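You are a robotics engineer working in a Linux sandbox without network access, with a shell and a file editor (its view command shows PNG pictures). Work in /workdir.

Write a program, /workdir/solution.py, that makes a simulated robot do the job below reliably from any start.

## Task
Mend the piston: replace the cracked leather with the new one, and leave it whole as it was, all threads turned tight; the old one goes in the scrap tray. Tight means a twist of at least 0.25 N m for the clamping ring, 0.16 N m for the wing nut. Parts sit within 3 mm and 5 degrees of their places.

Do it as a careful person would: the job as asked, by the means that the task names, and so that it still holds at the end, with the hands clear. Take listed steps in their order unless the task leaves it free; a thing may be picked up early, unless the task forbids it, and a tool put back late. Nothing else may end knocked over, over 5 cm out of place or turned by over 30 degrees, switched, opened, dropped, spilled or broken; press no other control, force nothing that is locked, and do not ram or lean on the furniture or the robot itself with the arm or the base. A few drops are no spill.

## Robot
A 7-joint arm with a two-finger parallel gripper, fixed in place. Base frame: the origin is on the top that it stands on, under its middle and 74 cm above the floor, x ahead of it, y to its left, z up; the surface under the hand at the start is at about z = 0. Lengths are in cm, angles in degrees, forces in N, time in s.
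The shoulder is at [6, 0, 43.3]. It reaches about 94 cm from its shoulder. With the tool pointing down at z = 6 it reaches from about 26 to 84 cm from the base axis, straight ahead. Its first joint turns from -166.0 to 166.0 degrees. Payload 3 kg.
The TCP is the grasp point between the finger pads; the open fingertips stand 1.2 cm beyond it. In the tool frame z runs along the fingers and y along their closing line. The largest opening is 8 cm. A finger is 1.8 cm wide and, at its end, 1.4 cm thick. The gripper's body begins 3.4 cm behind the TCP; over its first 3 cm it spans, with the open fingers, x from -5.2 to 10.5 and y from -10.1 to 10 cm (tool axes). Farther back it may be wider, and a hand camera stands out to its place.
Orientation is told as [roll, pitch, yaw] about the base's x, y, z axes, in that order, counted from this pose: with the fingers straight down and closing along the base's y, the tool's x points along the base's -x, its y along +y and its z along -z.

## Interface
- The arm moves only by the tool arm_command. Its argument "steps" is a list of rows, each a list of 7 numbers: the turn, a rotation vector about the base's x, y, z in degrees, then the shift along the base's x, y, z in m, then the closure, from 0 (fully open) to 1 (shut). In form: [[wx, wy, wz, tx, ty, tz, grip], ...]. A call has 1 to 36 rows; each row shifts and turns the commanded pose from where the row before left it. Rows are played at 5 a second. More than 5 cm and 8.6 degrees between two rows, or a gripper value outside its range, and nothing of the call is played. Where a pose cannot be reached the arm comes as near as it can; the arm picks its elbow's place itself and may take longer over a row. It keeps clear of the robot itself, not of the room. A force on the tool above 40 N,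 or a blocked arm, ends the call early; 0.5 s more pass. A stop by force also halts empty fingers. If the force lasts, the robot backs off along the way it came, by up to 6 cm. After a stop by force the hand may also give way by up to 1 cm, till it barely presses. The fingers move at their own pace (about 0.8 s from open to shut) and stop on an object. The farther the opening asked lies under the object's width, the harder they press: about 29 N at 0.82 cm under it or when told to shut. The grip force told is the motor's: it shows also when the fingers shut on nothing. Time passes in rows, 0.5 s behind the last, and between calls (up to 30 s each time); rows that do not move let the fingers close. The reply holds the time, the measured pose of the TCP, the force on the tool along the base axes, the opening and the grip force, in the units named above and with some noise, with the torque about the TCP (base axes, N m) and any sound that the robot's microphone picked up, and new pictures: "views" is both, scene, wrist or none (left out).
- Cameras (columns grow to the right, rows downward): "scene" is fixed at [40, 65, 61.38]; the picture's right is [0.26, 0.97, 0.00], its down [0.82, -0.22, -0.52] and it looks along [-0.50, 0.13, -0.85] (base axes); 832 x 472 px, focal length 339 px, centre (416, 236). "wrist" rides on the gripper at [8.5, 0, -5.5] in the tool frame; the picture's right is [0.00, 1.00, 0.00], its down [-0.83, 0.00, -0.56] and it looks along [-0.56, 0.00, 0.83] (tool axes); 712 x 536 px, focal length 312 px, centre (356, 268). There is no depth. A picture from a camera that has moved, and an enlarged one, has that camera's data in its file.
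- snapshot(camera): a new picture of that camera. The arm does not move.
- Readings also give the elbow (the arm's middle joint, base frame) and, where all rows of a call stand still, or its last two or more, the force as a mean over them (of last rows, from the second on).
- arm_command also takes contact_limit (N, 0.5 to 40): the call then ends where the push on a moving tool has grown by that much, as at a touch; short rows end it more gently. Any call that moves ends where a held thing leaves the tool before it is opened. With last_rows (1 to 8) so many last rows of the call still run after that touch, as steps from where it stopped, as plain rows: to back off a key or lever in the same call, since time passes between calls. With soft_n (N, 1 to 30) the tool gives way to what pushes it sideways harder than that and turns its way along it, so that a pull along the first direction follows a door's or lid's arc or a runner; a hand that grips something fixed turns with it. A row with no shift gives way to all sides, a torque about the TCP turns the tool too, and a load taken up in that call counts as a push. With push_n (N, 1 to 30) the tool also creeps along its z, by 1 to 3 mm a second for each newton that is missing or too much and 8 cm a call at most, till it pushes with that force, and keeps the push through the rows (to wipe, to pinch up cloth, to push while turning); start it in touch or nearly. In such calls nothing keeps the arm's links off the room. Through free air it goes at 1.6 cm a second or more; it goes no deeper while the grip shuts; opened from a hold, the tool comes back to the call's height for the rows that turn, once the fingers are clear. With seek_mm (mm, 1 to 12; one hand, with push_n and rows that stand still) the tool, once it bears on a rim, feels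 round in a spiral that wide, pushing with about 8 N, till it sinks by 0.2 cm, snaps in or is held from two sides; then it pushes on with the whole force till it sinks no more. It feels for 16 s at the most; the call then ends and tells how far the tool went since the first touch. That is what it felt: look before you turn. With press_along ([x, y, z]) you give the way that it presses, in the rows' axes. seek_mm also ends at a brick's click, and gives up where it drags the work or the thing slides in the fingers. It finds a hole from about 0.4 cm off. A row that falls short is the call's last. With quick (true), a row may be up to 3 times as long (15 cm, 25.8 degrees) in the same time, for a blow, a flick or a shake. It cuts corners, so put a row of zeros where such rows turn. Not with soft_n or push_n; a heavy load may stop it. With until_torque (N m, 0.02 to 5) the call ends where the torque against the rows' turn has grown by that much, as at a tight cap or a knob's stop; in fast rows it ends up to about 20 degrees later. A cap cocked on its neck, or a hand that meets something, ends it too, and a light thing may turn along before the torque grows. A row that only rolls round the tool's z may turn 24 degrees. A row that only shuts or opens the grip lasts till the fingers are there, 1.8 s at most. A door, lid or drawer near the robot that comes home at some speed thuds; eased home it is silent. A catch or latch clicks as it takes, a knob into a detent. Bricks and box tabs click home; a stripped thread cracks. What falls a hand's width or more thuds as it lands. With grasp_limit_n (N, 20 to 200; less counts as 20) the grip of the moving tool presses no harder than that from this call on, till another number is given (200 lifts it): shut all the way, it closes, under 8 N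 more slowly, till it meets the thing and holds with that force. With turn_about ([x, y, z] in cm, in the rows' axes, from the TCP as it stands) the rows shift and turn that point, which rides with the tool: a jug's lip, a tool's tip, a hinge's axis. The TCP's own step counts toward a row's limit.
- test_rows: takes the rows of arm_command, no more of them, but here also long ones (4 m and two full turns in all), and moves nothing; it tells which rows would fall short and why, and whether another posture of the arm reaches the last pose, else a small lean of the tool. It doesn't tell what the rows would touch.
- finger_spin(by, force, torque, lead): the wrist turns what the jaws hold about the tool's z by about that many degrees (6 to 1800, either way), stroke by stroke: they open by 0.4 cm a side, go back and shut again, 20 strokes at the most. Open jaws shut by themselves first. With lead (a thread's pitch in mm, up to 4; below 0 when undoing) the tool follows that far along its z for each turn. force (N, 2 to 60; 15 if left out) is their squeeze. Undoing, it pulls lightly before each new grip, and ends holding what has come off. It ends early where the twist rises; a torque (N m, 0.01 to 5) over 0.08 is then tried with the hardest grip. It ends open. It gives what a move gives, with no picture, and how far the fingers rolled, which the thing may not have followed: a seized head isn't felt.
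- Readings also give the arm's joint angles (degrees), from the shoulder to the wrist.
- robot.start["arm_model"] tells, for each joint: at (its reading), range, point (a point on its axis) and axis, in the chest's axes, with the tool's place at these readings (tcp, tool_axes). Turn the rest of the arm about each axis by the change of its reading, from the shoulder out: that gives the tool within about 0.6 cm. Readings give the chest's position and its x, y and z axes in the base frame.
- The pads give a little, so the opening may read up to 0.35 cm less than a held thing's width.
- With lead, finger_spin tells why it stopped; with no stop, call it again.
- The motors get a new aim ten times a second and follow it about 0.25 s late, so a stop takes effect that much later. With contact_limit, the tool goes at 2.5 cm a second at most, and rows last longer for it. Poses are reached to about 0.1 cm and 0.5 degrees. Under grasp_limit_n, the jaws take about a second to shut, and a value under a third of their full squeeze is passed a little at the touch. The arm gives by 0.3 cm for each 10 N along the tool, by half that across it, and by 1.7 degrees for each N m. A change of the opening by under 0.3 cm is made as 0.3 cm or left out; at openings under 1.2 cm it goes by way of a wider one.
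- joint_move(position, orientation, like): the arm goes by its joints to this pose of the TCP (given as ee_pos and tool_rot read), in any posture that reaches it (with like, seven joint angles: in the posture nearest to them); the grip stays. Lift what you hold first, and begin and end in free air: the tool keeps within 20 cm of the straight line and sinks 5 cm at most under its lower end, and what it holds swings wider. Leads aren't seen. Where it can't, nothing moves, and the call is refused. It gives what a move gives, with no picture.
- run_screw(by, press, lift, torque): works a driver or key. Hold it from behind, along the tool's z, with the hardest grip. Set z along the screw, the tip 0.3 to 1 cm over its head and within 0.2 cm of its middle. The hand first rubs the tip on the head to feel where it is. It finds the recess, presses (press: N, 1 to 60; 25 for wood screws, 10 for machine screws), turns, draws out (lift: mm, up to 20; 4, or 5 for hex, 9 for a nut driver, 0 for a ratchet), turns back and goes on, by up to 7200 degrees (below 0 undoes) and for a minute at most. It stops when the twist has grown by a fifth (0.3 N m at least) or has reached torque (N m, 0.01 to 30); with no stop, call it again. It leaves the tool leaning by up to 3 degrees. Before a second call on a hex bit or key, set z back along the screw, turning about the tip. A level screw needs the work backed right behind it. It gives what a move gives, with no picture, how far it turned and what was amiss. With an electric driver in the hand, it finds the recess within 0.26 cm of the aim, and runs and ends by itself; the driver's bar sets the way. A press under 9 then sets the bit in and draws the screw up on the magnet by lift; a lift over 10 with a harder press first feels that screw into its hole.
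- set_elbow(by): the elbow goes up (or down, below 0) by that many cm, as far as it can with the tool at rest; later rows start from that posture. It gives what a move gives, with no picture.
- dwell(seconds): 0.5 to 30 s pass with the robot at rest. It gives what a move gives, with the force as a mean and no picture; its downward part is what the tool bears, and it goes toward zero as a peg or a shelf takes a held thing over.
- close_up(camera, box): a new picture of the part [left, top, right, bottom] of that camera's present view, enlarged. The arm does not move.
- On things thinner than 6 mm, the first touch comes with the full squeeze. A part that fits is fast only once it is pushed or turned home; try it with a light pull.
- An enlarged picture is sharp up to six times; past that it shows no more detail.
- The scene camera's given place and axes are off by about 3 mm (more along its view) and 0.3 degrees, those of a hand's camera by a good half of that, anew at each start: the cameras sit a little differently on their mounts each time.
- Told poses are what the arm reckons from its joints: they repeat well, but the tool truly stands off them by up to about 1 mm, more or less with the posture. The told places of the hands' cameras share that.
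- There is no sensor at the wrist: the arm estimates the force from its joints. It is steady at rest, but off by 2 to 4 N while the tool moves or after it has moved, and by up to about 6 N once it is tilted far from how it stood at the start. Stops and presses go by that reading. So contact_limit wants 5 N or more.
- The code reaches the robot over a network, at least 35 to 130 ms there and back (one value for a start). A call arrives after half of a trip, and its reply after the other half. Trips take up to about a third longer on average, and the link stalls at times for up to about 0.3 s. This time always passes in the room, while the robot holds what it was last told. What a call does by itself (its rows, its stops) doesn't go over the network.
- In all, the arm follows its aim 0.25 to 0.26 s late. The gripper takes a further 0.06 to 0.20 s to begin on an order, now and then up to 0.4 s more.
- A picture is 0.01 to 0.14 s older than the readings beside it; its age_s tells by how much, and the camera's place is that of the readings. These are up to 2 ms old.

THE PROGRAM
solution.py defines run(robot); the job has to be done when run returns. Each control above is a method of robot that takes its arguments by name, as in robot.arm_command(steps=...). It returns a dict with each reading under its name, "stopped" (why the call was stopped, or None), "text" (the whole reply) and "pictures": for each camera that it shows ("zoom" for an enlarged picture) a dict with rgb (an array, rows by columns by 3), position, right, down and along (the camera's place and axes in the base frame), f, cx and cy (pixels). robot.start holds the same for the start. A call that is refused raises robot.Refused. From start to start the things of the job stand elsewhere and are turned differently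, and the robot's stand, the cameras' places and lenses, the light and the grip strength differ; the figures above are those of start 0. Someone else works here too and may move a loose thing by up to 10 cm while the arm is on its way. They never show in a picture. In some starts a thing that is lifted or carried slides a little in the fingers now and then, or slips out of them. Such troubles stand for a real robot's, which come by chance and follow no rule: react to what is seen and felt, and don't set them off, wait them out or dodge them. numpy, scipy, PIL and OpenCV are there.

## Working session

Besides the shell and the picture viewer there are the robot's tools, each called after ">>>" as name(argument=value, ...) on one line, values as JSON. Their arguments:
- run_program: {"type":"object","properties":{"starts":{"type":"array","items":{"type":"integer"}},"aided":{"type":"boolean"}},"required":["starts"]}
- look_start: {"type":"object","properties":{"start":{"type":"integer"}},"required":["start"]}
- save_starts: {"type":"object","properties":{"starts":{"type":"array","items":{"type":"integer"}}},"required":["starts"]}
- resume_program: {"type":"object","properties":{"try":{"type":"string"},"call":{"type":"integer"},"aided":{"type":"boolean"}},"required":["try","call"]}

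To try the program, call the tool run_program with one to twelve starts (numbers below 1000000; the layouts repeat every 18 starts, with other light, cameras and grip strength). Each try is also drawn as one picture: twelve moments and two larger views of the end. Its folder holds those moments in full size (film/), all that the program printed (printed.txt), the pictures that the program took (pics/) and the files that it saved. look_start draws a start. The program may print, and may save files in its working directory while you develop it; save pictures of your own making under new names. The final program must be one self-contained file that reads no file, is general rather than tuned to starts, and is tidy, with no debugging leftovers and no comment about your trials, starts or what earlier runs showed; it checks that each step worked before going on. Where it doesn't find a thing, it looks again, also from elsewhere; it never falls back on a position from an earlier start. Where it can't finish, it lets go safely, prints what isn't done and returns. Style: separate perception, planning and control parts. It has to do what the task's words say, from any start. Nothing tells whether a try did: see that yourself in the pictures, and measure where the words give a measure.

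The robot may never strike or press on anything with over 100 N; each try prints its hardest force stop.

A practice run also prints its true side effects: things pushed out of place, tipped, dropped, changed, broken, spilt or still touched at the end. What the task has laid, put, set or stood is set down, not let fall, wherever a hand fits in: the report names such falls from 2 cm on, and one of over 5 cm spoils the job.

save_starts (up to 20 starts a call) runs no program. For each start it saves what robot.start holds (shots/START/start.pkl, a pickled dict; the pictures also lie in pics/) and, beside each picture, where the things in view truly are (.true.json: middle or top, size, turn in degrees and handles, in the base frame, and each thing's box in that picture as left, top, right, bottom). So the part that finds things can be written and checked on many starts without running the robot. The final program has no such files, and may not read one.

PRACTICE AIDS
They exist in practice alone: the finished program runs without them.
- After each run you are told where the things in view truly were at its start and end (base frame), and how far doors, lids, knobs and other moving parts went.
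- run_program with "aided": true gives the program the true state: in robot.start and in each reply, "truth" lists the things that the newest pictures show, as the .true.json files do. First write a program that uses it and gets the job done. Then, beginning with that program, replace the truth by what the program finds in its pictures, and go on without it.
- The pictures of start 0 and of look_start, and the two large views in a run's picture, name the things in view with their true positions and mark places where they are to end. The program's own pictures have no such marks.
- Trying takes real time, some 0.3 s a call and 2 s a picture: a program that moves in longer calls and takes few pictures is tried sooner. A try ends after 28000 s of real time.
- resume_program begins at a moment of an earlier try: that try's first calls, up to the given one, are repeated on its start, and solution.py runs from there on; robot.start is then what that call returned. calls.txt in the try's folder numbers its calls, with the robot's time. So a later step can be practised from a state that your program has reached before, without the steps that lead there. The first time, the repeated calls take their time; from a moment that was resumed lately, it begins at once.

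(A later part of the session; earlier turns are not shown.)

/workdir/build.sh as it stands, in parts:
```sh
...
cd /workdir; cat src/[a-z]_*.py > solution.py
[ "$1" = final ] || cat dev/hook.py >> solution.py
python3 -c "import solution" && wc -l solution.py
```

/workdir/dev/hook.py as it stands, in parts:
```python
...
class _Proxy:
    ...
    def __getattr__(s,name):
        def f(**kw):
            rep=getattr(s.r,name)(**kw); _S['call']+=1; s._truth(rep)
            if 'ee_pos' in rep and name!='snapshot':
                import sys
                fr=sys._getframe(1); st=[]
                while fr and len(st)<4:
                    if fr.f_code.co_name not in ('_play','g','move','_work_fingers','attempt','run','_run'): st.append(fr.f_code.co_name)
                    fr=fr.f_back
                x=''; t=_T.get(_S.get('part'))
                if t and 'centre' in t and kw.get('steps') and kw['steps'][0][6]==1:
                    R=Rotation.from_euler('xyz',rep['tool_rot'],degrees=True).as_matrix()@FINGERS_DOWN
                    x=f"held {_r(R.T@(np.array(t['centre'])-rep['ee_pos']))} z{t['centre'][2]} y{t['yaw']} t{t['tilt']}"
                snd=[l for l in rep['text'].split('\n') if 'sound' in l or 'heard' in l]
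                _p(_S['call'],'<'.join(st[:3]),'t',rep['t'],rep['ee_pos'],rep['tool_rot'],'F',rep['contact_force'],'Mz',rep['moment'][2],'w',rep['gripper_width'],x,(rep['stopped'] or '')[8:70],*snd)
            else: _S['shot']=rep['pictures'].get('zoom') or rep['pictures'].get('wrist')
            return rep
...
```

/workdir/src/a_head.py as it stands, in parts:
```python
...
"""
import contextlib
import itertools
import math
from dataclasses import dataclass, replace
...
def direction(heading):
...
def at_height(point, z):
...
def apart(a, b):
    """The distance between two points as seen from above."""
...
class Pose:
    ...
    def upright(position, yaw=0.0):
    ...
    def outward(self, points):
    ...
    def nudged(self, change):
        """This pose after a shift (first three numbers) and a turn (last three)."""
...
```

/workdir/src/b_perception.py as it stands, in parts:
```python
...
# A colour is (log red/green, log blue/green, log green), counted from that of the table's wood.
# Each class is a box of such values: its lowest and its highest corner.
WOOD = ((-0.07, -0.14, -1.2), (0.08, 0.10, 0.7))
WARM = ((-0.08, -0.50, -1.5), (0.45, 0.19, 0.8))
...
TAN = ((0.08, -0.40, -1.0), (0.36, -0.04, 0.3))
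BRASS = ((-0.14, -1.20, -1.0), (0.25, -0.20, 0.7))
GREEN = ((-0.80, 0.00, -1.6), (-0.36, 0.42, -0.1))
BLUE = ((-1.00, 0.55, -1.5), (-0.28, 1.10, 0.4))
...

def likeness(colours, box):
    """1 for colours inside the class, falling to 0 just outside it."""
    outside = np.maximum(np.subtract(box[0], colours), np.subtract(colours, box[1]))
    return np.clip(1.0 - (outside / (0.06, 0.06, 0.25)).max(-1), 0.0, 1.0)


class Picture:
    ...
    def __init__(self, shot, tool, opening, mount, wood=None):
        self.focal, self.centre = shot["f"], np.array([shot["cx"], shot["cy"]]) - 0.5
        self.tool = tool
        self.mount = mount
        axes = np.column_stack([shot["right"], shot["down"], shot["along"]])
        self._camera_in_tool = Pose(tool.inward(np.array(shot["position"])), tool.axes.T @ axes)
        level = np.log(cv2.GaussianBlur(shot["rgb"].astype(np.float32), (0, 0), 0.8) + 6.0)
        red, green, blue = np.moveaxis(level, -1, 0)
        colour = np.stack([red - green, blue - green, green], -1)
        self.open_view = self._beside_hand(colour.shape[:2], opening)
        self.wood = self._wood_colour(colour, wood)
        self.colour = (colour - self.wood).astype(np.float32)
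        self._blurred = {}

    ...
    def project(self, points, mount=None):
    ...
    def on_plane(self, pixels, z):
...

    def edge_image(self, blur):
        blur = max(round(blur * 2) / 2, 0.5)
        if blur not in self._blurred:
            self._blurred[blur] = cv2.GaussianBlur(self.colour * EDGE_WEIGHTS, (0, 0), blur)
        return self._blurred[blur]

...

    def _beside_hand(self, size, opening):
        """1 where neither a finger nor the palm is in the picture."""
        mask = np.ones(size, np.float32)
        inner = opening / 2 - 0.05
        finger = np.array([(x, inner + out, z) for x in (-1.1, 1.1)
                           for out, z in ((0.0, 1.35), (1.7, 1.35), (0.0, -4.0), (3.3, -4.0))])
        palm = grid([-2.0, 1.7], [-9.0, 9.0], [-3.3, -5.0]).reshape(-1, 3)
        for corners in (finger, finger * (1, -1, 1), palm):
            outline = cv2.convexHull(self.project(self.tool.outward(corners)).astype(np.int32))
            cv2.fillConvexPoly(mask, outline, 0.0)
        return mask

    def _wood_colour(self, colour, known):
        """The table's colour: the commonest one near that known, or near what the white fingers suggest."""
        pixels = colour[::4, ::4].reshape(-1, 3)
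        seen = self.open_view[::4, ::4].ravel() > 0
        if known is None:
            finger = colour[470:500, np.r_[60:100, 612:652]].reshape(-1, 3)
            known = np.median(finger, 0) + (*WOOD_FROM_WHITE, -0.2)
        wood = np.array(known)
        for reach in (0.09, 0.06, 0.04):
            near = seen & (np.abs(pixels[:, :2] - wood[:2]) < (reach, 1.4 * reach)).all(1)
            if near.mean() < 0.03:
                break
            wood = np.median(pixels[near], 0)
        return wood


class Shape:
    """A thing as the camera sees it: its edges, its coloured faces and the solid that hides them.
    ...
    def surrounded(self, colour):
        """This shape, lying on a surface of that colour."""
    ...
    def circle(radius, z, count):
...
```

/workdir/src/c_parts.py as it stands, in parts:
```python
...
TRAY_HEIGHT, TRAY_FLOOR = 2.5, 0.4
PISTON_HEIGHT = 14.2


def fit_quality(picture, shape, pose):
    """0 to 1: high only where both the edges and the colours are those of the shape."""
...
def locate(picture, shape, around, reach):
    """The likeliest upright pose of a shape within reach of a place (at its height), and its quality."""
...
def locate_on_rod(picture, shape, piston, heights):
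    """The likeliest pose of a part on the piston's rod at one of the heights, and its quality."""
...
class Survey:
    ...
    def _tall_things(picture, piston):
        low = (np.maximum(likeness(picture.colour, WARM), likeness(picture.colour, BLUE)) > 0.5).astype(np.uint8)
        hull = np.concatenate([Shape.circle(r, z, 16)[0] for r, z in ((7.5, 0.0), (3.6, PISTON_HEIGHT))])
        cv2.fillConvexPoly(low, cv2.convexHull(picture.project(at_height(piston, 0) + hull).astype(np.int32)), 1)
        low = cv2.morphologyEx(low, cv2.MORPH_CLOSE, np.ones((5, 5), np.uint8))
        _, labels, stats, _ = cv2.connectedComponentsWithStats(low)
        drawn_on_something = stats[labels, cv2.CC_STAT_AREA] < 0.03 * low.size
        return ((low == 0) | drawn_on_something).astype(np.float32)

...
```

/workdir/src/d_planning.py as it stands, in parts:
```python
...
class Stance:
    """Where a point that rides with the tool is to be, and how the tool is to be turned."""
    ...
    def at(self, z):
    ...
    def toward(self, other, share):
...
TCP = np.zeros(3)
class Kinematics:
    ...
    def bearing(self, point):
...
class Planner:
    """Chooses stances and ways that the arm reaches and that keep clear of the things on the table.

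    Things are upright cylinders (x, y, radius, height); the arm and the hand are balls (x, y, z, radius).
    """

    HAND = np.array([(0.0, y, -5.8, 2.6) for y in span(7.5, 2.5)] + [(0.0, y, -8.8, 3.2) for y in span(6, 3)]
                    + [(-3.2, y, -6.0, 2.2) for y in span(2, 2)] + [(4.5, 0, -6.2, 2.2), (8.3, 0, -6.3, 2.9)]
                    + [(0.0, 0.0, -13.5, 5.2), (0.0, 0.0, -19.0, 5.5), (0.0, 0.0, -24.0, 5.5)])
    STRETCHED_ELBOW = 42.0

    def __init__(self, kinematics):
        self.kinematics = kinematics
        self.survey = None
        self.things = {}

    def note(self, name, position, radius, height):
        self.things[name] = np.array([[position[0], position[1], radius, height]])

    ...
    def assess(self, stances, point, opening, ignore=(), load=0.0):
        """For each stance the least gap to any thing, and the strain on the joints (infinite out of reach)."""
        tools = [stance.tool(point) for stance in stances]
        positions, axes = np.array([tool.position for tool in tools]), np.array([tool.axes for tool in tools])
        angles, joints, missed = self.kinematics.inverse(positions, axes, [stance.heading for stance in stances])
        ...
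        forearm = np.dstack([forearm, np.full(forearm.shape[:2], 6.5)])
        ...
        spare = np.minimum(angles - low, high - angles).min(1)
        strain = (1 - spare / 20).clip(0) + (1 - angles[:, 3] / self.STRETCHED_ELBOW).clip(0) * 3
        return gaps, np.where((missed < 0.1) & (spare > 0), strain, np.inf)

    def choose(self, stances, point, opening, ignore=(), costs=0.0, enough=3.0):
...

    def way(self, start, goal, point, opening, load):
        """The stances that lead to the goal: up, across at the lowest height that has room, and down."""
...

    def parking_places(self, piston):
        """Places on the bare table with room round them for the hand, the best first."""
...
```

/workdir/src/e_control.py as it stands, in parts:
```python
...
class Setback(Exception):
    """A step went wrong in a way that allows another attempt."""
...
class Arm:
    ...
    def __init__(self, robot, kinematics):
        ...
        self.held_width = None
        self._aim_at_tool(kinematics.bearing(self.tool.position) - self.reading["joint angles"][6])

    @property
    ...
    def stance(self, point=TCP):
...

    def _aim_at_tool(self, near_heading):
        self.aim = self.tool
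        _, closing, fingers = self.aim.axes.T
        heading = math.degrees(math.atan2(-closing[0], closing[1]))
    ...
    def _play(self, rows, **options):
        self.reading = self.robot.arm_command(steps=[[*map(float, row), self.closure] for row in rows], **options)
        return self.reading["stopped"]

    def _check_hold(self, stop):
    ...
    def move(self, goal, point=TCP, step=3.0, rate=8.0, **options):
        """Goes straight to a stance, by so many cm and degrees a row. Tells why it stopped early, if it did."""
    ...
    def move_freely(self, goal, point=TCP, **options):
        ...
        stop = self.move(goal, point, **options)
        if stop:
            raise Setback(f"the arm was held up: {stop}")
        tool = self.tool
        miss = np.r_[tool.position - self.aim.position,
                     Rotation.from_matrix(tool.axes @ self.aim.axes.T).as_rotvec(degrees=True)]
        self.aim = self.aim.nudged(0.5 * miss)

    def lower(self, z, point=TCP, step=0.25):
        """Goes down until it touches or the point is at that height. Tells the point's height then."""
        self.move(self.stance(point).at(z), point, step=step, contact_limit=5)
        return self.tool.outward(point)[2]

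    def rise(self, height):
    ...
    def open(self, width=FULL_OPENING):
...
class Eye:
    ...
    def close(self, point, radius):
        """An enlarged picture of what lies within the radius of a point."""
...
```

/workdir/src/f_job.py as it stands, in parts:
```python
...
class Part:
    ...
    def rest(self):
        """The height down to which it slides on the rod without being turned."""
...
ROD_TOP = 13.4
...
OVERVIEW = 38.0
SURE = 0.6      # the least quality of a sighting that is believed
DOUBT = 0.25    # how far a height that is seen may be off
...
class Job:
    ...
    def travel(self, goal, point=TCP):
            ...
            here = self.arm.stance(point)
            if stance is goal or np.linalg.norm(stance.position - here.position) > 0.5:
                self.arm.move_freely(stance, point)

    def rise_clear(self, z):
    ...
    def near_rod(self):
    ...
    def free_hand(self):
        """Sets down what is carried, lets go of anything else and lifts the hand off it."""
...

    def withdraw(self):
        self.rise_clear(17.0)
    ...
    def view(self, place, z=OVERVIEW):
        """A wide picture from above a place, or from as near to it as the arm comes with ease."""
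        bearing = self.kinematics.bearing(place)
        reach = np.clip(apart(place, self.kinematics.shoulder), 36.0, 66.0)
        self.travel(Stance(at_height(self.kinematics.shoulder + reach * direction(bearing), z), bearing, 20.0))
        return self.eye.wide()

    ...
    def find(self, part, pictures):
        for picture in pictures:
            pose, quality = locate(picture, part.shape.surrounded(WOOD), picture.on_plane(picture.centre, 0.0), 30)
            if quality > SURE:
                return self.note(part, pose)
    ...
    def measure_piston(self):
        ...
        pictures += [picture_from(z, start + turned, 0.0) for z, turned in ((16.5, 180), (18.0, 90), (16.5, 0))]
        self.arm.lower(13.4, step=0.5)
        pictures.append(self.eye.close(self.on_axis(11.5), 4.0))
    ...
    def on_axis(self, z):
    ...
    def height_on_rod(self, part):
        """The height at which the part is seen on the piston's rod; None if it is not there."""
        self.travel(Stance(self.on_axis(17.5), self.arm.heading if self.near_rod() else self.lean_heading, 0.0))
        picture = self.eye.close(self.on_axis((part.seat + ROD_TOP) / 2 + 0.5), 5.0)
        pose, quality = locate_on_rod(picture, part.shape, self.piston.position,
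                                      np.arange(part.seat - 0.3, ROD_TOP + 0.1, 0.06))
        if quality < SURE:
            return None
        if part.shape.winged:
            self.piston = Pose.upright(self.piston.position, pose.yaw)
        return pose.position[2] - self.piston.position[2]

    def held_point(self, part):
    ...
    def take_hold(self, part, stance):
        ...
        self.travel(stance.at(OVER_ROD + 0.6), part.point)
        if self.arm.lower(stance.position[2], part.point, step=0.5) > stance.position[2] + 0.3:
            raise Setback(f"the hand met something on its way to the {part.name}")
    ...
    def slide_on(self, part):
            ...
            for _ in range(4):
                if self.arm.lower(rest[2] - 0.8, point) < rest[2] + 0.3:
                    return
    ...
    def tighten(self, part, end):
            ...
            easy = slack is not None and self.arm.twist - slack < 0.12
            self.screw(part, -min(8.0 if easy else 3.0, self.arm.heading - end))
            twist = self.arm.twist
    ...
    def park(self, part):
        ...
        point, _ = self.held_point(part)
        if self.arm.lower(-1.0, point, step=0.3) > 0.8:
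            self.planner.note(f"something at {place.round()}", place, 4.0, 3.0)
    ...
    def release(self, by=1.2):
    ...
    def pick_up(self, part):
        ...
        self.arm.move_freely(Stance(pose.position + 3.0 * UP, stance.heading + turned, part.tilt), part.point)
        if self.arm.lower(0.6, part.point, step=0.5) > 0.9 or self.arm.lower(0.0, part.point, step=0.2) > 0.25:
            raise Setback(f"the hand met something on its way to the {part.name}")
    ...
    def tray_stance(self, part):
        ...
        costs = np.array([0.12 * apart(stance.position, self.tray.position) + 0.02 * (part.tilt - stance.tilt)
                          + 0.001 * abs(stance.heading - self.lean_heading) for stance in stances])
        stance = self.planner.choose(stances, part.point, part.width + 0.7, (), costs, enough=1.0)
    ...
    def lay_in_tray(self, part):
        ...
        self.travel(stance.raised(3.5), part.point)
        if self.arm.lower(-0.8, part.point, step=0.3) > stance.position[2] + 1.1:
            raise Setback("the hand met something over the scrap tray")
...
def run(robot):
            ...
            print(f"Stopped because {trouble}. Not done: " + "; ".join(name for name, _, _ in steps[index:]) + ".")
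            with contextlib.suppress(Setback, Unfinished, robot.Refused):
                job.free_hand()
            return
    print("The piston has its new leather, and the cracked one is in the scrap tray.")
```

```bash
cd /workdir; cp -r src data/src_023; python3 - <<'EOF'
import re
def sub(f,a,b):
    s=open(f).read(); assert s.count(a)==1,(f,a,s.count(a)); open(f,'w').write(s.replace(a,b))
b='src/b_perception.py'
sub(b,"# Each class is a box of such values: its lowest and its highest corner.","# Each class is one or more boxes of such values, given by their lowest and highest corners.")
sub(b,"BRASS = ((-0.14, -1.20, -1.0), (0.25, -0.20, 0.7))","GLARE = ((-0.32, -0.22, 0.25), (-0.12, 0.40, 1.2))\nBRASS = ((-0.20, -1.20, -2.2), (0.28, -0.22, 1.1)) + GLARE")
sub(b,'''def likeness(colours, box):
    """1 for colours inside the class, falling to 0 just outside it."""
    outside = np.maximum(np.subtract(box[0], colours), np.subtract(colours, box[1]))
    return np.clip(1.0 - (outside / (0.06, 0.06, 0.25)).max(-1), 0.0, 1.0)
''','''def likeness(colours, boxes):
    """1 for colours inside the class, falling to 0 just outside it."""
    outside = [(np.maximum(low - colours, colours - high) / (0.06, 0.06, 0.25)).max(-1)
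               for low, high in np.reshape(boxes, (-1, 2, 3))]
    return np.clip(1.0 - np.min(outside, 0), 0.0, 1.0)
''')
sub(b,'''    def edge_image(self, blur):''','''    def hull(self, points):
        """True where the picture shows the space that the points enclose."""
        mask = np.zeros(self.colour.shape[:2], np.uint8)
        return cv2.fillConvexPoly(mask, cv2.convexHull(self.project(points).astype(np.int32)), 1) > 0

    def without(self, points):
        """This picture with the space that the points enclose counted as hidden."""
        other = copy.copy(self)
        other.open_view = self.open_view * ~self.hull(points)
        return other

    def edge_image(self, blur):''')
sub(b,'''        mask = np.ones(size, np.float32)
        inner''','''        inner''')
sub(b,'''        for corners in (finger, finger * (1, -1, 1), palm):
            outline = cv2.convexHull(self.project(self.tool.outward(corners)).astype(np.int32))
            cv2.fillConvexPoly(mask, outline, 0.0)
        return mask
''','''        hand = [self.hull(self.tool.outward(corners)) for corners in (finger, finger * (1, -1, 1), palm)]
        return (~np.any(hand, 0)).astype(np.float32)
''')
sub(b,"def _beside_hand(self, size, opening):","def _beside_hand(self, opening):")
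sub(b,'''        colour = np.stack([red - green, blue - green, green], -1)
        self.open_view = self._beside_hand(colour.shape[:2], opening)
        self.wood = self._wood_colour(colour, wood)
        self.colour = (colour - self.wood).astype(np.float32)
''','''        self.colour = np.stack([red - green, blue - green, green], -1)
        self.open_view = self._beside_hand(opening)
        self.wood = self._wood_colour(wood)
        self.colour -= self.wood
''')
sub(b,'''    def _wood_colour(self, colour, known):''','''    def _wood_colour(self, known):''')
sub(b,"pixels = colour[::4, ::4]","pixels = self.colour[::4, ::4]")
sub(b,"finger = colour[470:500","finger = self.colour[470:500")
sub('src/a_head.py',"import contextlib\n","import contextlib\nimport copy\n")
c='src/c_parts.py'
sub(c,'''        low = (np.maximum(likeness(picture.colour, WARM), likeness(picture.colour, BLUE)) > 0.5).astype(np.uint8)
        hull = np.concatenate([Shape.circle(r, z, 16)[0] for r, z in ((7.5, 0.0), (3.6, PISTON_HEIGHT))])
        cv2.fillConvexPoly(low, cv2.convexHull(picture.project(at_height(piston, 0) + hull).astype(np.int32)), 1)
        low = cv2.morphologyEx(low, cv2.MORPH_CLOSE, np.ones((5, 5), np.uint8))
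''','''        low = (likeness(picture.colour, WARM + BLUE) > 0.5) | picture.hull(piston + PISTON_HULL)
        low = cv2.morphologyEx(low.astype(np.uint8), cv2.MORPH_CLOSE, np.ones((5, 5), np.uint8))
''')
sub(c,'''PISTON_HEIGHT = 14.2
''','''PISTON_HEIGHT = 14.2
PISTON_HULL = np.concatenate([Shape.circle(r, z, 16)[0] for r, z in ((7.5, 0.0), (3.6, PISTON_HEIGHT))])
STACK_HULL = np.concatenate([Shape.circle(r, z, 16)[0] for r, z in ((3.0, 6.0), (2.5, PISTON_HEIGHT))])
''')
d='src/d_planning.py'
sub(d,'''    STRETCHED_ELBOW = 42.0
''','''    EASY_ELBOW = (42.0, 150.0)
    EASY_WRIST = 25.0
''')
sub(d,'''        strain = (1 - spare / 20).clip(0) + (1 - angles[:, 3] / self.STRETCHED_ELBOW).clip(0) * 3
        return gaps, np.where((missed < 0.1) & (spare > 0), strain, np.inf)
''','''        elbow, wrist = angles[:, 3], angles[:, 5]
        strain = ((1 - spare / 20).clip(0) + np.abs(elbow - elbow.clip(*self.EASY_ELBOW)) / 14
                  + (self.EASY_WRIST - wrist).clip(0) / 6)
        return gaps, np.where((missed < 0.1) & (spare > 0), strain, np.inf)
''')
s=open(d).read(); i=s.index("    def way("); j=s.index("    def parking_places")
s=s[:i]+'''    def within_easy_reach(self, place):
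        shoulder = self.kinematics.shoulder
        reach = np.clip(apart(place, shoulder), 36.0, 66.0)
        return at_height(shoulder + reach * direction(self.kinematics.bearing(place)), place[2])

    def _crossings(self, start, goal):
        """Ways across, the lowest first: straight, or with the hand upright while it turns."""
        lowest = max(start.position[2], goal.position[2])
        for z in [lowest] + [z for z in (7.0, 11.0, 15.0, 18.0, 22.0, 27.0, 33.0) if z > lowest + 1]:
            ends = [start.at(z), goal.at(z)]
            yield ends
            yield [ends[0], *(Stance(self.within_easy_reach(end.position), end.heading, 0.0) for end in ends), ends[1]]

    def way(self, start, goal, point, opening, load):
        """The stances that lead to the goal: up, across where there is room and no added strain, and down."""
        tried, end_gaps = [], None
        for corners in self._crossings(start, goal):
            stances = [a.toward(b, share) for a, b in zip(corners, corners[1:])
                       for share in np.linspace(0, 1, 24 // (len(corners) - 1))]
            gaps, strain = self.assess(stances, point, opening, load=load)
            end_gaps = gaps[[0, -1]] if end_gaps is None else end_gaps
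            leeway = np.linspace(0, 12, len(stances))
            wanted = np.minimum(np.minimum(end_gaps[0] + leeway, end_gaps[1] + leeway[::-1]) - 0.3, 2.0)
            strain = strain.clip(max=10)
            fault = (wanted - gaps).clip(0).max() + max(strain.max() - strain[[0, -1]].max() - 0.5, 0)
            tried.append((fault, corners + [goal]))
            if not fault:
                break
        return min(tried, key=lambda item: item[0])[1]

'''+s[j:]
open(d,'w').write(s)
e='src/e_control.py'
sub(e,'''        return self.reading["stopped"]
''','''        short = any(key.startswith("out of reach") for key in self.reading)
        return self.reading["stopped"] or ("the pose is out of reach" if short else None)
''')
sub(e,'''        if stop:
            raise Setback(f"the arm was held up: {stop}")
        tool = self.tool
        miss = np.r_[tool.position - self.aim.position,
                     Rotation.from_matrix(tool.axes @ self.aim.axes.T).as_rotvec(degrees=True)]
        self.aim = self.aim.nudged(0.5 * miss)
''','''        tool = self.tool
        miss = np.r_[tool.position - self.aim.position,
                     Rotation.from_matrix(tool.axes @ self.aim.axes.T).as_rotvec(degrees=True)]
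        if stop or np.linalg.norm(miss[:3]) > 1.5 or np.linalg.norm(miss[3:]) > 5:
            self._aim_at_tool(self.heading)
            raise Setback(f"the arm was held up: {stop or 'it did not get there'}")
        self.aim = self.aim.nudged(0.5 * miss)
''')
sub(e,'''    def lower(self, z, point=TCP, step=0.25):
        """Goes down until it touches or the point is at that height. Tells the point's height then."""
        self.move(self.stance(point).at(z), point, step=step, contact_limit=5)
        return self.tool.outward(point)[2]
''','''    def lower(self, z, point=TCP, step=0.5, beyond=0.0):
        """Brings the point down to that height or so much beyond, slowly at the end, or until it touches.

        The force reading jumps at times, so a touch that comes early only counts when it is felt twice.
        Tells the point's height at the end.
        """
        touch = math.inf
        while True:
            slow = self.stance(point).position[2] < z + 0.7
            goal = self.stance(point).at(z - beyond if slow else z + 0.5)
            stop = self.move(goal, point, step=0.08 if slow else step, contact_limit=6)
            height = self.tool.outward(point)[2]
            if (slow and not stop) or (stop and (height < z + 0.1 or height > touch - 0.15)):
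                return height
            if stop:
                touch, step = height, 0.15
''')
sub(e,'''        self._aim_at_tool(kinematics.bearing(self.tool.position) - self.reading["joint angles"][6])
''','''        self.kinematics = kinematics
        self._aim_at_tool()
''')
sub(e,'''    def _aim_at_tool(self, near_heading):
        self.aim = self.tool
''','''    def _aim_at_tool(self):
        self.aim = self.tool
        near_heading = self.kinematics.bearing(self.aim.position) - self.reading["joint angles"][6]
''')
s=open(e).read(); s=re.sub(r'self\._aim_at_tool\((self\.heading|\(start\.heading \+ goal\.heading\) / 2)\)','self._aim_at_tool()',s); open(e,'w').write(s)
f='src/f_job.py'
sub(f,'''        bearing = self.kinematics.bearing(place)
        reach = np.clip(apart(place, self.kinematics.shoulder), 36.0, 66.0)
        self.travel(Stance(at_height(self.kinematics.shoulder + reach * direction(bearing), z), bearing, 20.0))
''','''        self.travel(Stance(self.planner.within_easy_reach(at_height(place, z)), self.kinematics.bearing(place), 20.0))
''')
sub(f,'''            if stance is goal or np.linalg.norm(stance.position - here.position) > 0.5:
''','''            turned = math.hypot(stance.heading - here.heading, stance.tilt - here.tilt)
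            if stance is goal or np.linalg.norm(stance.position - here.position) > 0.5 or turned > 20:
''')
sub(f,'''            pose, quality = locate(picture, part.shape.surrounded(WOOD), picture.on_plane(picture.centre, 0.0), 30)
''','''            picture = picture.without(self.piston.position + STACK_HULL)
            pose, quality = locate(picture, part.shape.surrounded(WOOD), picture.on_plane(picture.centre, 0.0), 30)
''')
sub(f,"self.arm.lower(13.4, step=0.5)","self.arm.lower(13.4)")
sub(f,'''        self.travel(Stance(self.on_axis(17.5), self.arm.heading if self.near_rod() else self.lean_heading, 0.0))
        picture = self.eye.close(self.on_axis((part.seat + ROD_TOP) / 2 + 0.5), 5.0)
        pose, quality = locate_on_rod(picture, part.shape, self.piston.position,
                                      np.arange(part.seat - 0.3, ROD_TOP + 0.1, 0.06))
        if quality < SURE:
            return None
        if part.shape.winged:
            self.piston = Pose.upright(self.piston.position, pose.yaw)
        return pose.position[2] - self.piston.position[2]
''','''        first = self.arm.heading if self.near_rod() else self.lean_heading
        for heading in (first, first + (100 if first < self.kinematics.bearing(self.piston.position) + 45 else -100)):
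            self.travel(Stance(self.on_axis(17.5), heading, 0.0))
            picture = self.eye.close(self.on_axis((part.seat + ROD_TOP) / 2 + 0.5), 5.0)
            pose, quality = locate_on_rod(picture, part.shape, self.piston.position,
                                          np.arange(part.seat - 0.3, ROD_TOP + 0.1, 0.06))
            if quality > SURE:
                if part.shape.winged:
                    self.piston = Pose.upright(self.piston.position, pose.yaw)
                return pose.position[2] - self.piston.position[2]
        return None
''')
sub(f,"SURE = 0.6      #","SURE = 0.58     #")
sub(f,"self.arm.lower(stance.position[2], part.point, step=0.5) >","self.arm.lower(stance.position[2], part.point) >")
sub(f,"self.arm.lower(rest[2] - 0.8, point) <","self.arm.lower(rest[2], point, step=0.25, beyond=0.8) <")
sub(f,"min(8.0 if easy else 3.0,","min(5.0 if easy else 2.5,")
sub(f,"self.arm.lower(-1.0, point, step=0.3) > 0.8","self.arm.lower(0.0, point, beyond=1.0) > 0.8")
sub(f,"self.arm.lower(0.6, part.point, step=0.5) > 0.9 or self.arm.lower(0.0, part.point, step=0.2) > 0.25","self.arm.lower(0.0, part.point) > 0.25")
sub(f,"self.arm.lower(-0.8, part.point, step=0.3) > stance.position[2] + 1.1","self.arm.lower(stance.position[2] + 0.3, part.point, beyond=2.0) > stance.position[2] + 1.1")
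sub(f,"+ 0.001 * abs(stance.heading - self.lean_heading) for","+ 0.002 * abs(stance.heading - self.arm.heading) for")
sub(f,'''            with contextlib.suppress(Setback, Unfinished, robot.Refused):
                job.free_hand()
''','''            for way_out in (job.free_hand, job.put_down_here):
                with contextlib.suppress(Setback, Unfinished, robot.Refused):
                    way_out()
                    break
''')
sub(f,'''    def withdraw(self):''','''    def put_down_here(self):
        if self.arm.held_width:
            self.arm.lower(2.5, beyond=1.5)
        self.release()
        self.rise_clear(17.0)

    def withdraw(self):''')
sub('dev/hook.py',"'w',rep['gripper_width'],x,","'w',rep['gripper_width'],'J',[round(a) for a in rep['joint angles']],x,'!!SHORT' if any(k.startswith('out of') for k in rep) else '',")
EOF
./build.sh; python3 dev/t5.py 'runs/023*/cap_*ring*' | head; grep -h "lower<lay_in" runs/023*/log.txt | cut -c1-200
```

```text
1444 solution.py
clamping ring 118 like pct [0.88 0.9  0.98 1.  ]
   lo [-0.187 -0.757 -1.348] hi [ 0.15  -0.019  0.614]
234 lower<lay_in_tray<scrap t 434.6 [41.73, 73.9, 2.59] [0.2, 30.0, -140.5] F [0.9, -1.9, 1.3] Mz 0.18 w 5.69 held [-0.33, 0.03, 0.95] z1.6 y-149.0 t8 in row 16: the force on the tool changed by as mu
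239 lower<lay_in_tray<scrap t 446.3 [69.44, 26.76, 2.65] [0.0, 30.0, 81.7] F [-2.1, 1.1, 2.5] Mz 0.28 w 5.7 held [-0.25, 0.0, 0.95] z1.7 y68.0 t9 in row 15: the force on the tool changed by as much as
236 lower<lay_in_tray<scrap t 426.9 [74.95, 29.86, 2.39] [0.3, 30.2, 118.7] F [-0.7, 2.0, 0.1] Mz -0.02 w 5.69 held [-0.43, -0.02, 0.89] z1.4 y72.0 t1 in row 17: the force on the tool changed by as mu
237 lower<lay_in_tray<scrap t 440.4 [87.33, 12.47, 2.71] [-0.1, 29.9, 163.5] F [-0.7, 0.0, -1.7] Mz -0.13 w 5.69 held [-0.37, -0.08, 0.95] z1.7 y128.0 t10 in row 15: the force on the tool changed by a
237 lower<lay_in_tray<scrap t 450.9 [82.3, 25.91, 2.35] [0.1, 30.0, -174.0] F [-2.0, -0.1, 0.1] Mz 0.09 w 5.66 held [-0.2, 0.03, 0.75] z1.6 y-178.0 t5 in row 17: the force on the tool changed by as mu
243 lower<lay_in_tray<scrap t 453.2 [84.11, 24.72, 2.29] [0.0, 30.1, -163.2] F [0.9, -2.0, 4.8] Mz -0.14 w 5.71 held [-0.12, -0.02, 0.61] z1.7 y-174.0 t10 in row 17: the force on the tool changed by a
253 lower<lay_in_tray<scrap t 463.8 [78.27, 8.97, 2.57] [0.1, 30.1, 138.0] F [2.2, -2.9, 1.0] Mz -0.01 w 5.62 held [-0.36, -0.04, 0.91] z1.6 y109.0 t9 in row 15: the force on the tool changed by as mu
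238 lower<lay_in_tray<scrap t 449.8 [84.84, 20.72, 2.51] [0.2, 30.1, 146.0] F [1.4, -0.3, 0.2] Mz 0.13 w 5.62 held [-0.11, 0.03, 0.87] z1.7 y144.0 t10 in row 16: the force on the tool changed by as mu
244 lower<lay_in_tray<scrap t 462.6 [60.98, 24.37, 2.58] [0.3, 30.0, 47.2] F [-0.7, -0.7, 3.6] Mz 0.07 w 5.6 held [-0.23, 0.01, 0.89] z1.7 y-6.0 t10 in row 16: the force on the tool changed by as much
238 lower<lay_in_tray<scrap t 462.1 [84.86, 13.58, 2.4] [-0.1, 30.0, 176.8] F [0.1, -1.8, -0.9] Mz 0.21 w 5.7 held [-0.14, -0.03, 0.73] z1.7 y161.0 t10 in row 16: the force on the tool changed by as m
244 lower<lay_in_tray<scrap t 467.5 [53.82, 22.15, 2.32] [0.3, 30.2, 72.3] F [-0.7, 0.2, 1.8] Mz -0.04 w 5.68 held [-0.15, -0.06, 0.74] z1.6 y40.0 t7 in row 16: the force on the tool changed by as muc
```

>>> run_program(starts=[1,2,4,7,10,11,14,15,16,17,21,23], aided=true)

```text
start 1: the program ran to its end; ended at 957 s after 528 calls; force stops 0; side effects: none; picture: runs/025_start1/film.png
truly, at the start (base frame, cm): new leather middle [70.6, 5.1, 0.9], turned -84.0 degrees; valve rubber middle [57.0, 13.0, 9.4], turned 0.0 degrees; valve weight middle [57.0, 13.0, 10.4], turned 0.0 degrees; clamping ring middle [57.0, 13.0, 7.8], turned 0.0 degrees; wing nut middle [57.0, 13.0, 13.0], turned 0.0 degrees; cracked leather middle [57.0, 13.0, 6.9], turned 0.0 degrees; pist scrap top [82.3, 13.6, 0.4], turned 104.0 degrees; leaflet middle [23.5, 42.8, 13.3], turned 0.0 degrees
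truly, at the end (base frame, cm): new leather middle [57.1, 13.0, 6.9], turned 40.0 degrees; valve rubber middle [57.0, 13.0, 9.4], turned 0.0 degrees; valve weight middle [57.0, 13.0, 10.4], turned -1.0 degrees; clamping ring middle [57.0, 13.0, 7.8], turned -5.0 degrees; wing nut middle [57.0, 13.0, 13.0], turned -1.0 degrees; cracked leather middle [82.4, 13.5, 1.3], turned 106.0 degrees; pist scrap top [82.4, 13.6, 0.4], turned 104.0 degrees; scrap tray middle [82.4, 13.6, 1.3], turned 104.0 degrees; parts rest middle [30.0, 10.0, 1.1], turned 0.0 degrees
The piston has its new leather, and the cracked one is in the scrap tray.

start 2: the program ran to its end; ended at 1107 s after 631 calls; force stops 0; side effects: none; picture: runs/025_start2/film.png
truly, at the start (base frame, cm): new leather middle [59.8, 31.0, 0.9], turned 36.0 degrees; valve rubber middle [42.0, 23.0, 9.4], turned 0.0 degrees; valve weight middle [42.0, 23.0, 10.4], turned 0.0 degrees; clamping ring middle [42.0, 23.0, 7.8], turned 0.0 degrees; wing nut middle [42.0, 23.0, 13.0], turned 0.0 degrees; cracked leather middle [42.0, 23.0, 6.9], turned 0.0 degrees; pist scrap top [69.3, 10.7, 0.4], turned 98.0 degrees; scrap tray middle [69.3, 10.7, 1.3], turned 98.0 degrees
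truly, at the end (base frame, cm): new leather middle [42.1, 23.0, 6.9], turned 51.0 degrees; valve rubber middle [42.0, 23.0, 9.4], turned 129.0 degrees; valve weight middle [42.0, 23.0, 10.4], turned 0.0 degrees; clamping ring middle [42.0, 23.0, 7.8], turned 85.0 degrees; wing nut middle [42.0, 23.0, 13.0], turned -1.0 degrees; cracked leather middle [69.4, 10.7, 1.3], turned -60.0 degrees; pist scrap top [69.3, 10.7, 0.4], turned 98.0 degrees; parts rest middle [15.0, 20.0, 1.1], turned 0.0 degrees; leaflet middle [18.9, 48.3, 13.3], turned 10.0 degrees; scrap tray middle [69.3, 10.7, 1.3], turned 98.0 degrees
setback 249 the arm was held up: the pose is out of reach
setback 279 the arm was held up: the pose is out of reach
setback 309 the arm was held up: the pose is out of reach
setback 480 the hand met something on its way to the valve rubber
The piston has its new leather, and the cracked one is in the scrap tray.

start 4: the program ran to its end; ended at 1011 s after 573 calls; force stops 0; side effects: none; picture: runs/025_start4/film.png
truly, at the start (base frame, cm): new leather middle [60.6, 22.4, 0.9], turned 67.0 degrees; valve rubber middle [52.0, 8.0, 9.4], turned 0.0 degrees; valve weight middle [52.0, 8.0, 10.4], turned 0.0 degrees; clamping ring middle [52.0, 8.0, 7.8], turned 0.0 degrees; wing nut middle [52.0, 8.0, 13.0], turned 0.0 degrees; cracked leather middle [52.0, 8.0, 6.9], turned 0.0 degrees; pist scrap top [78.5, 9.1, 0.4], turned 95.0 degrees; parts rest middle [25.0, 5.0, 1.1], turned 0.0 degrees
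truly, at the end (base frame, cm): new leather middle [52.1, 8.0, 6.9], turned 79.0 degrees; valve rubber middle [52.0, 8.0, 9.4], turned -4.0 degrees; valve weight middle [52.0, 7.9, 10.4], turned -1.0 degrees; clamping ring middle [52.0, 8.0, 7.8], turned 80.0 degrees; wing nut middle [52.0, 8.0, 13.0], turned 0.0 degrees; cracked leather middle [78.4, 9.3, 1.3], turned 112.0 degrees; pist scrap top [78.6, 9.1, 0.4], turned 95.0 degrees; scrap tray middle [78.6, 9.1, 1.3], turned 95.0 degrees; parts rest middle [25.0, 5.0, 1.1], turned 0.0 degrees
setback 415 the part slipped from the fingers
setback 433 the part slipped from the fingers
The piston has its new leather, and the cracked one is in the scrap tray.

start 7: the program ran to its end; ended at 976 s after 532 calls; force stops 0; side effects: none; picture: runs/025_start7/film.png
truly, at the start (base frame, cm): new leather middle [61.9, 1.2, 0.9], turned -107.0 degrees; valve rubber middle [52.0, 13.0, 9.4], turned 0.0 degrees; valve weight middle [52.0, 13.0, 10.4], turned 0.0 degrees; clamping ring middle [52.0, 13.0, 7.8], turned 0.0 degrees; wing nut middle [52.0, 13.0, 13.0], turned 0.0 degrees; cracked leather middle [52.0, 13.0, 6.9], turned 0.0 degrees; pist scrap top [81.5, 22.2, 0.4], turned -18.0 degrees
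truly, at the end (base frame, cm): new leather middle [52.1, 13.0, 6.9], turned -90.0 degrees; valve rubber middle [52.0, 13.0, 9.4], turned 0.0 degrees; valve weight middle [52.0, 13.0, 10.4], turned 0.0 degrees; clamping ring middle [52.0, 13.0, 7.8], turned 70.0 degrees; wing nut middle [52.0, 13.0, 13.0], turned 0.0 degrees; cracked leather middle [81.2, 21.0, 1.3], turned -86.0 degrees; pist scrap top [81.5, 22.2, 0.4], turned -18.0 degrees; leaflet middle [32.9, 34.0, 13.3], turned -5.0 degrees; parts rest middle [25.0, 10.0, 1.1], turned 0.0 degrees; scrap tray middle [81.5, 22.2, 1.3], turned -18.0 degrees
The piston has its new leather, and the cracked one is in the scrap tray.

start 10: the program ran to its end; ended at 734 s after 422 calls; force stops 0; side effects: none; picture: runs/025_start10/film.png
truly, at the start (base frame, cm): new leather middle [53.4, 29.1, 0.9], turned -144.0 degrees; valve rubber middle [42.0, 23.0, 9.4], turned 0.0 degrees; valve weight middle [42.0, 23.0, 10.4], turned 0.0 degrees; clamping ring middle [42.0, 23.0, 7.8], turned 0.0 degrees; wing nut middle [42.0, 23.0, 13.0], turned 0.0 degrees; cracked leather middle [42.0, 23.0, 6.9], turned 0.0 degrees; pist scrap top [69.4, 26.8, 0.4], turned 126.0 degrees; scrap tray middle [69.4, 26.8, 1.3], turned 126.0 degrees; leaflet middle [23.1, 48.4, 13.3], turned 10.0 degrees
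truly, at the end (base frame, cm): new leather middle [53.4, 29.1, 0.9], turned -144.0 degrees; valve rubber middle [58.5, 18.6, 0.3], turned 23.0 degrees; valve weight middle [45.0, 6.6, 0.8], turned 13.0 degrees; clamping ring middle [34.5, 9.6, 1.4], turned -29.0 degrees; wing nut middle [54.0, 11.1, 1.2], turned 0.0 degrees; cracked leather middle [54.1, 0.6, 0.9], turned -51.0 degrees; pist scrap top [69.4, 26.8, 0.4], turned 126.0 degrees; scrap tray middle [69.4, 26.8, 1.3], turned 126.0 degrees; parts rest middle [15.0, 20.0, 1.1], turned 0.0 degrees
setback 257 the arm was held up: the pose is out of reach
setback 295 the arm was held up: the pose is out of reach
setback 325 the arm was held up: the pose is out of reach
setback 355 the arm was held up: the pose is out of reach
setback 385 the arm was held up: the pose is out of reach
setback 415 the arm was held up: the pose is out of reach
Stopped because the arm was held up: the pose is out of reach. Not done: put the cracked leather in the scrap tray; fit the new leather; fit the clamping ring; fit the valve rubber; fit the valve weight; fit the wing nut; clear the hand.

start 11: the program ran to its end; ended at 981 s after 562 calls; force stops 0; side effects: none; picture: runs/025_start11/film.png
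truly, at the start (base frame, cm): new leather middle [69.0, 15.1, 0.9], turned -44.0 degrees; valve rubber middle [47.0, 18.0, 9.4], turned 0.0 degrees; valve weight middle [47.0, 18.0, 10.4], turned 0.0 degrees; clamping ring middle [47.0, 18.0, 7.8], turned 0.0 degrees; wing nut middle [47.0, 18.0, 13.0], turned 0.0 degrees; cracked leather middle [47.0, 18.0, 6.9], turned 0.0 degrees; pist scrap top [75.0, 29.9, 0.4], turned 36.0 degrees
truly, at the end (base frame, cm): new leather middle [47.1, 18.0, 6.9], turned 96.0 degrees; valve rubber middle [47.0, 18.0, 9.4], turned 0.0 degrees; valve weight middle [47.1, 17.9, 10.4], turned 0.0 degrees; clamping ring middle [47.0, 18.0, 7.8], turned 94.0 degrees; wing nut middle [47.0, 18.0, 13.0], turned 0.0 degrees; cracked leather middle [74.9, 29.7, 1.3], turned 70.0 degrees; pist scrap top [75.0, 29.9, 0.4], turned 36.0 degrees; parts rest middle [20.0, 15.0, 1.1], turned 0.0 degrees; scrap tray middle [75.0, 29.9, 1.3], turned 36.0 degrees
setback 307 the clamping ring has not taken its thread
The piston has its new leather, and the cracked one is in the scrap tray.

start 14: the program ran to its end; ended at 1057 s after 595 calls; force stops 0; side effects: none; picture: runs/025_start14/film.png
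truly, at the start (base frame, cm): new leather middle [75.6, 7.3, 0.9], turned -167.0 degrees; valve rubber middle [57.0, 13.0, 9.4], turned 0.0 degrees; valve weight middle [57.0, 13.0, 10.4], turned 0.0 degrees; clamping ring middle [57.0, 13.0, 7.8], turned 0.0 degrees; wing nut middle [57.0, 13.0, 13.0], turned 0.0 degrees; cracked leather middle [57.0, 13.0, 6.9], turned 0.0 degrees; pist scrap top [89.7, 11.8, 0.4], turned -176.0 degrees
truly, at the end (base frame, cm): new leather middle [57.1, 13.0, 6.9], turned -54.0 degrees; valve rubber middle [57.0, 12.9, 9.4], turned 131.0 degrees; valve weight middle [57.0, 13.0, 10.4], turned 37.0 degrees; clamping ring middle [57.0, 13.0, 7.8], turned -6.0 degrees; wing nut middle [57.0, 13.0, 13.0], turned 0.0 degrees; cracked leather middle [87.2, 11.7, 1.3], turned 140.0 degrees; pist scrap top [89.8, 11.8, 0.4], turned -176.0 degrees; parts rest middle [30.0, 10.0, 1.1], turned 0.0 degrees; leaflet middle [35.1, 41.5, 13.3], turned 1.0 degrees; scrap tray middle [89.8, 11.8, 1.3], turned -176.0 degrees
setback 398 the part slipped from the fingers
setback 438 the part slipped from the fingers
setback 461 the part slipped from the fingers
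The piston has its new leather, and the cracked one is in the scrap tray.

start 15: the program ran to its end; ended at 1009 s after 545 calls; force stops 0; side effects: none; picture: runs/025_start15/film.png
truly, at the start (base frame, cm): new leather middle [75.0, 23.6, 0.9], turned 84.0 degrees; valve rubber middle [57.0, 28.0, 9.4], turned 0.0 degrees; valve weight middle [57.0, 28.0, 10.4], turned 0.0 degrees; clamping ring middle [57.0, 28.0, 7.8], turned 0.0 degrees; wing nut middle [57.0, 28.0, 13.0], turned 0.0 degrees; cracked leather middle [57.0, 28.0, 6.9], turned 0.0 degrees; pist scrap top [89.7, 16.9, 0.4], turned -5.0 degrees; leaflet middle [39.3, 52.5, 13.3], turned 16.0 degrees; parts rest middle [30.0, 25.0, 1.1], turned 0.0 degrees
truly, at the end (base frame, cm): new leather middle [57.1, 28.0, 6.9], turned -16.0 degrees; valve rubber middle [57.0, 28.0, 9.4], turned 0.0 degrees; valve weight middle [57.0, 28.0, 10.4], turned 0.0 degrees; clamping ring middle [57.0, 28.0, 7.8], turned -96.0 degrees; wing nut middle [57.0, 28.0, 13.0], turned -1.0 degrees; cracked leather middle [87.5, 17.1, 1.3], turned 163.0 degrees; pist scrap top [89.7, 17.0, 0.4], turned -5.0 degrees; leaflet middle [39.3, 52.5, 13.3], turned 16.0 degrees; parts rest middle [30.0, 25.0, 1.1], turned 0.0 degrees
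The piston has its new leather, and the cracked one is in the scrap tray.

start 16: the program ran to its end; ended at 938 s after 541 calls; force stops 0; side effects: none; picture: runs/025_start16/film.png
truly, at the start (base frame, cm): new leather middle [74.4, 14.8, 0.9], turned -42.0 degrees; valve rubber middle [52.0, 18.0, 9.4], turned 0.0 degrees; valve weight middle [52.0, 18.0, 10.4], turned 0.0 degrees; clamping ring middle [52.0, 18.0, 7.8], turned 0.0 degrees; wing nut middle [52.0, 18.0, 13.0], turned 0.0 degrees; cracked leather middle [52.0, 18.0, 6.9], turned 0.0 degrees; pist scrap top [88.2, 8.0, 0.4], turned 21.0 degrees
truly, at the end (base frame, cm): new leather middle [52.0, 18.0, 6.9], turned -129.0 degrees; valve rubber middle [52.0, 18.0, 9.4], turned 2.0 degrees; valve weight middle [52.1, 18.0, 10.4], turned -1.0 degrees; clamping ring middle [52.0, 18.0, 7.8], turned 29.0 degrees; wing nut middle [52.0, 18.0, 13.0], turned -1.0 degrees; cracked leather middle [88.0, 7.9, 1.3], turned 149.0 degrees; pist scrap top [88.4, 8.0, 0.4], turned 21.0 degrees; parts rest middle [25.0, 15.0, 1.1], turned 0.0 degrees; leaflet middle [30.5, 45.9, 13.3], turned -11.0 degrees
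setback 411 the part slipped from the fingers
The piston has its new leather, and the cracked one is in the scrap tray.

start 17: the program ran to its end; ended at 718 s after 408 calls; force stops 0; side effects: none; picture: runs/025_start17/film.png
truly, at the start (base frame, cm): new leather middle [55.4, 14.0, 0.9], turned 34.0 degrees; valve rubber middle [47.0, 18.0, 9.4], turned 0.0 degrees; valve weight middle [47.0, 18.0, 10.4], turned 0.0 degrees; clamping ring middle [47.0, 18.0, 7.8], turned 0.0 degrees; wing nut middle [47.0, 18.0, 13.0], turned 0.0 degrees; cracked leather middle [47.0, 18.0, 6.9], turned 0.0 degrees; pist scrap top [69.4, 25.5, 0.4], turned 17.0 degrees; leaflet middle [20.7, 42.9, 13.3], turned 20.0 degrees; parts rest middle [20.0, 15.0, 1.1], turned 0.0 degrees
truly, at the end (base frame, cm): new leather middle [55.4, 14.0, 0.9], turned 34.0 degrees; valve rubber middle [62.0, 3.0, 0.3], turned 44.0 degrees; valve weight middle [41.0, 1.4, 0.8], turned 28.0 degrees; clamping ring middle [45.5, -7.7, 1.4], turned -30.0 degrees; wing nut middle [51.6, 1.4, 1.2], turned -179.0 degrees; cracked leather middle [57.6, -7.5, 0.9], turned -10.0 degrees; pist scrap top [69.4, 25.5, 0.4], turned 17.0 degrees; scrap tray middle [69.4, 25.5, 1.3], turned 17.0 degrees; parts rest middle [20.0, 15.0, 1.1], turned 0.0 degrees
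setback 251 the arm was held up: the pose is out of reach
setback 281 the arm was held up: the pose is out of reach
setback 311 the arm was held up: the pose is out of reach
setback 341 the arm was held up: the pose is out of reach
setback 371 the arm was held up: the pose is out of reach
setback 401 the arm was held up: the pose is out of reach
Stopped because the arm was held up: the pose is out of reach. Not done: put the cracked leather in the scrap tray; fit the new leather; fit the clamping ring; fit the valve rubber; fit the valve weight; fit the wing nut; clear the hand.

start 21: the program ran to its end; ended at 952 s after 529 calls; force stops 0; side effects: none; picture: runs/025_start21/film.png
truly, at the start (base frame, cm): new leather middle [55.6, 25.4, 0.9], turned -133.0 degrees; valve rubber middle [47.0, 23.0, 9.4], turned 0.0 degrees; valve weight middle [47.0, 23.0, 10.4], turned 0.0 degrees; clamping ring middle [47.0, 23.0, 7.8], turned 0.0 degrees; wing nut middle [47.0, 23.0, 13.0], turned 0.0 degrees; cracked leather middle [47.0, 23.0, 6.9], turned 0.0 degrees; pist scrap top [85.3, 24.5, 0.4], turned -14.0 degrees; leaflet middle [27.6, 48.3, 13.3], turned -4.0 degrees; parts rest middle [20.0, 20.0, 1.1], turned 0.0 degrees
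truly, at the end (base frame, cm): new leather middle [47.1, 23.0, 6.9], turned -123.0 degrees; valve rubber middle [47.0, 23.0, 9.4], turned 0.0 degrees; valve weight middle [47.1, 23.0, 10.4], turned 0.0 degrees; clamping ring middle [47.0, 23.0, 7.8], turned 0.0 degrees; wing nut middle [47.0, 23.0, 13.0], turned 0.0 degrees; cracked leather middle [85.3, 24.4, 1.3], turned -161.0 degrees; pist scrap top [85.3, 24.5, 0.4], turned -14.0 degrees; leaflet middle [27.6, 48.3, 13.3], turned -4.0 degrees; parts rest middle [20.0, 20.0, 1.1], turned 0.0 degrees
The piston has its new leather, and the cracked one is in the scrap tray.

start 23: the program ran to its end; ended at 1052 s after 573 calls; force stops 0; side effects: none; picture: runs/025_start23/film.png
truly, at the start (base frame, cm): new leather middle [66.3, 19.7, 0.9], turned -71.0 degrees; valve rubber middle [52.0, 23.0, 9.4], turned 0.0 degrees; valve weight middle [52.0, 23.0, 10.4], turned 0.0 degrees; clamping ring middle [52.0, 23.0, 7.8], turned 0.0 degrees; wing nut middle [52.0, 23.0, 13.0], turned 0.0 degrees; cracked leather middle [52.0, 23.0, 6.9], turned 0.0 degrees; pist scrap top [86.0, 20.5, 0.4], turned 1.0 degrees; leaflet middle [37.6, 45.7, 13.3], turned -8.0 degrees; parts rest middle [25.0, 20.0, 1.1], turned 0.0 degrees
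truly, at the end (base frame, cm): new leather middle [52.0, 23.0, 6.9], turned -128.0 degrees; valve rubber middle [52.1, 23.0, 9.4], turned 0.0 degrees; valve weight middle [52.0, 23.0, 10.4], turned 0.0 degrees; clamping ring middle [52.0, 23.0, 7.8], turned 82.0 degrees; wing nut middle [52.0, 23.0, 13.0], turned 179.0 degrees; cracked leather middle [84.8, 20.5, 1.3], turned 146.0 degrees; pist scrap top [86.1, 20.6, 0.4], turned 1.0 degrees; leaflet middle [37.6, 45.7, 13.3], turned -8.0 degrees; parts rest middle [25.0, 20.0, 1.1], turned 0.0 degrees; scrap tray middle [86.1, 20.6, 1.3], turned 1.0 degrees
setback 119 the part slipped from the fingers
The piston has its new leather, and the cracked one is in the scrap tray.
```

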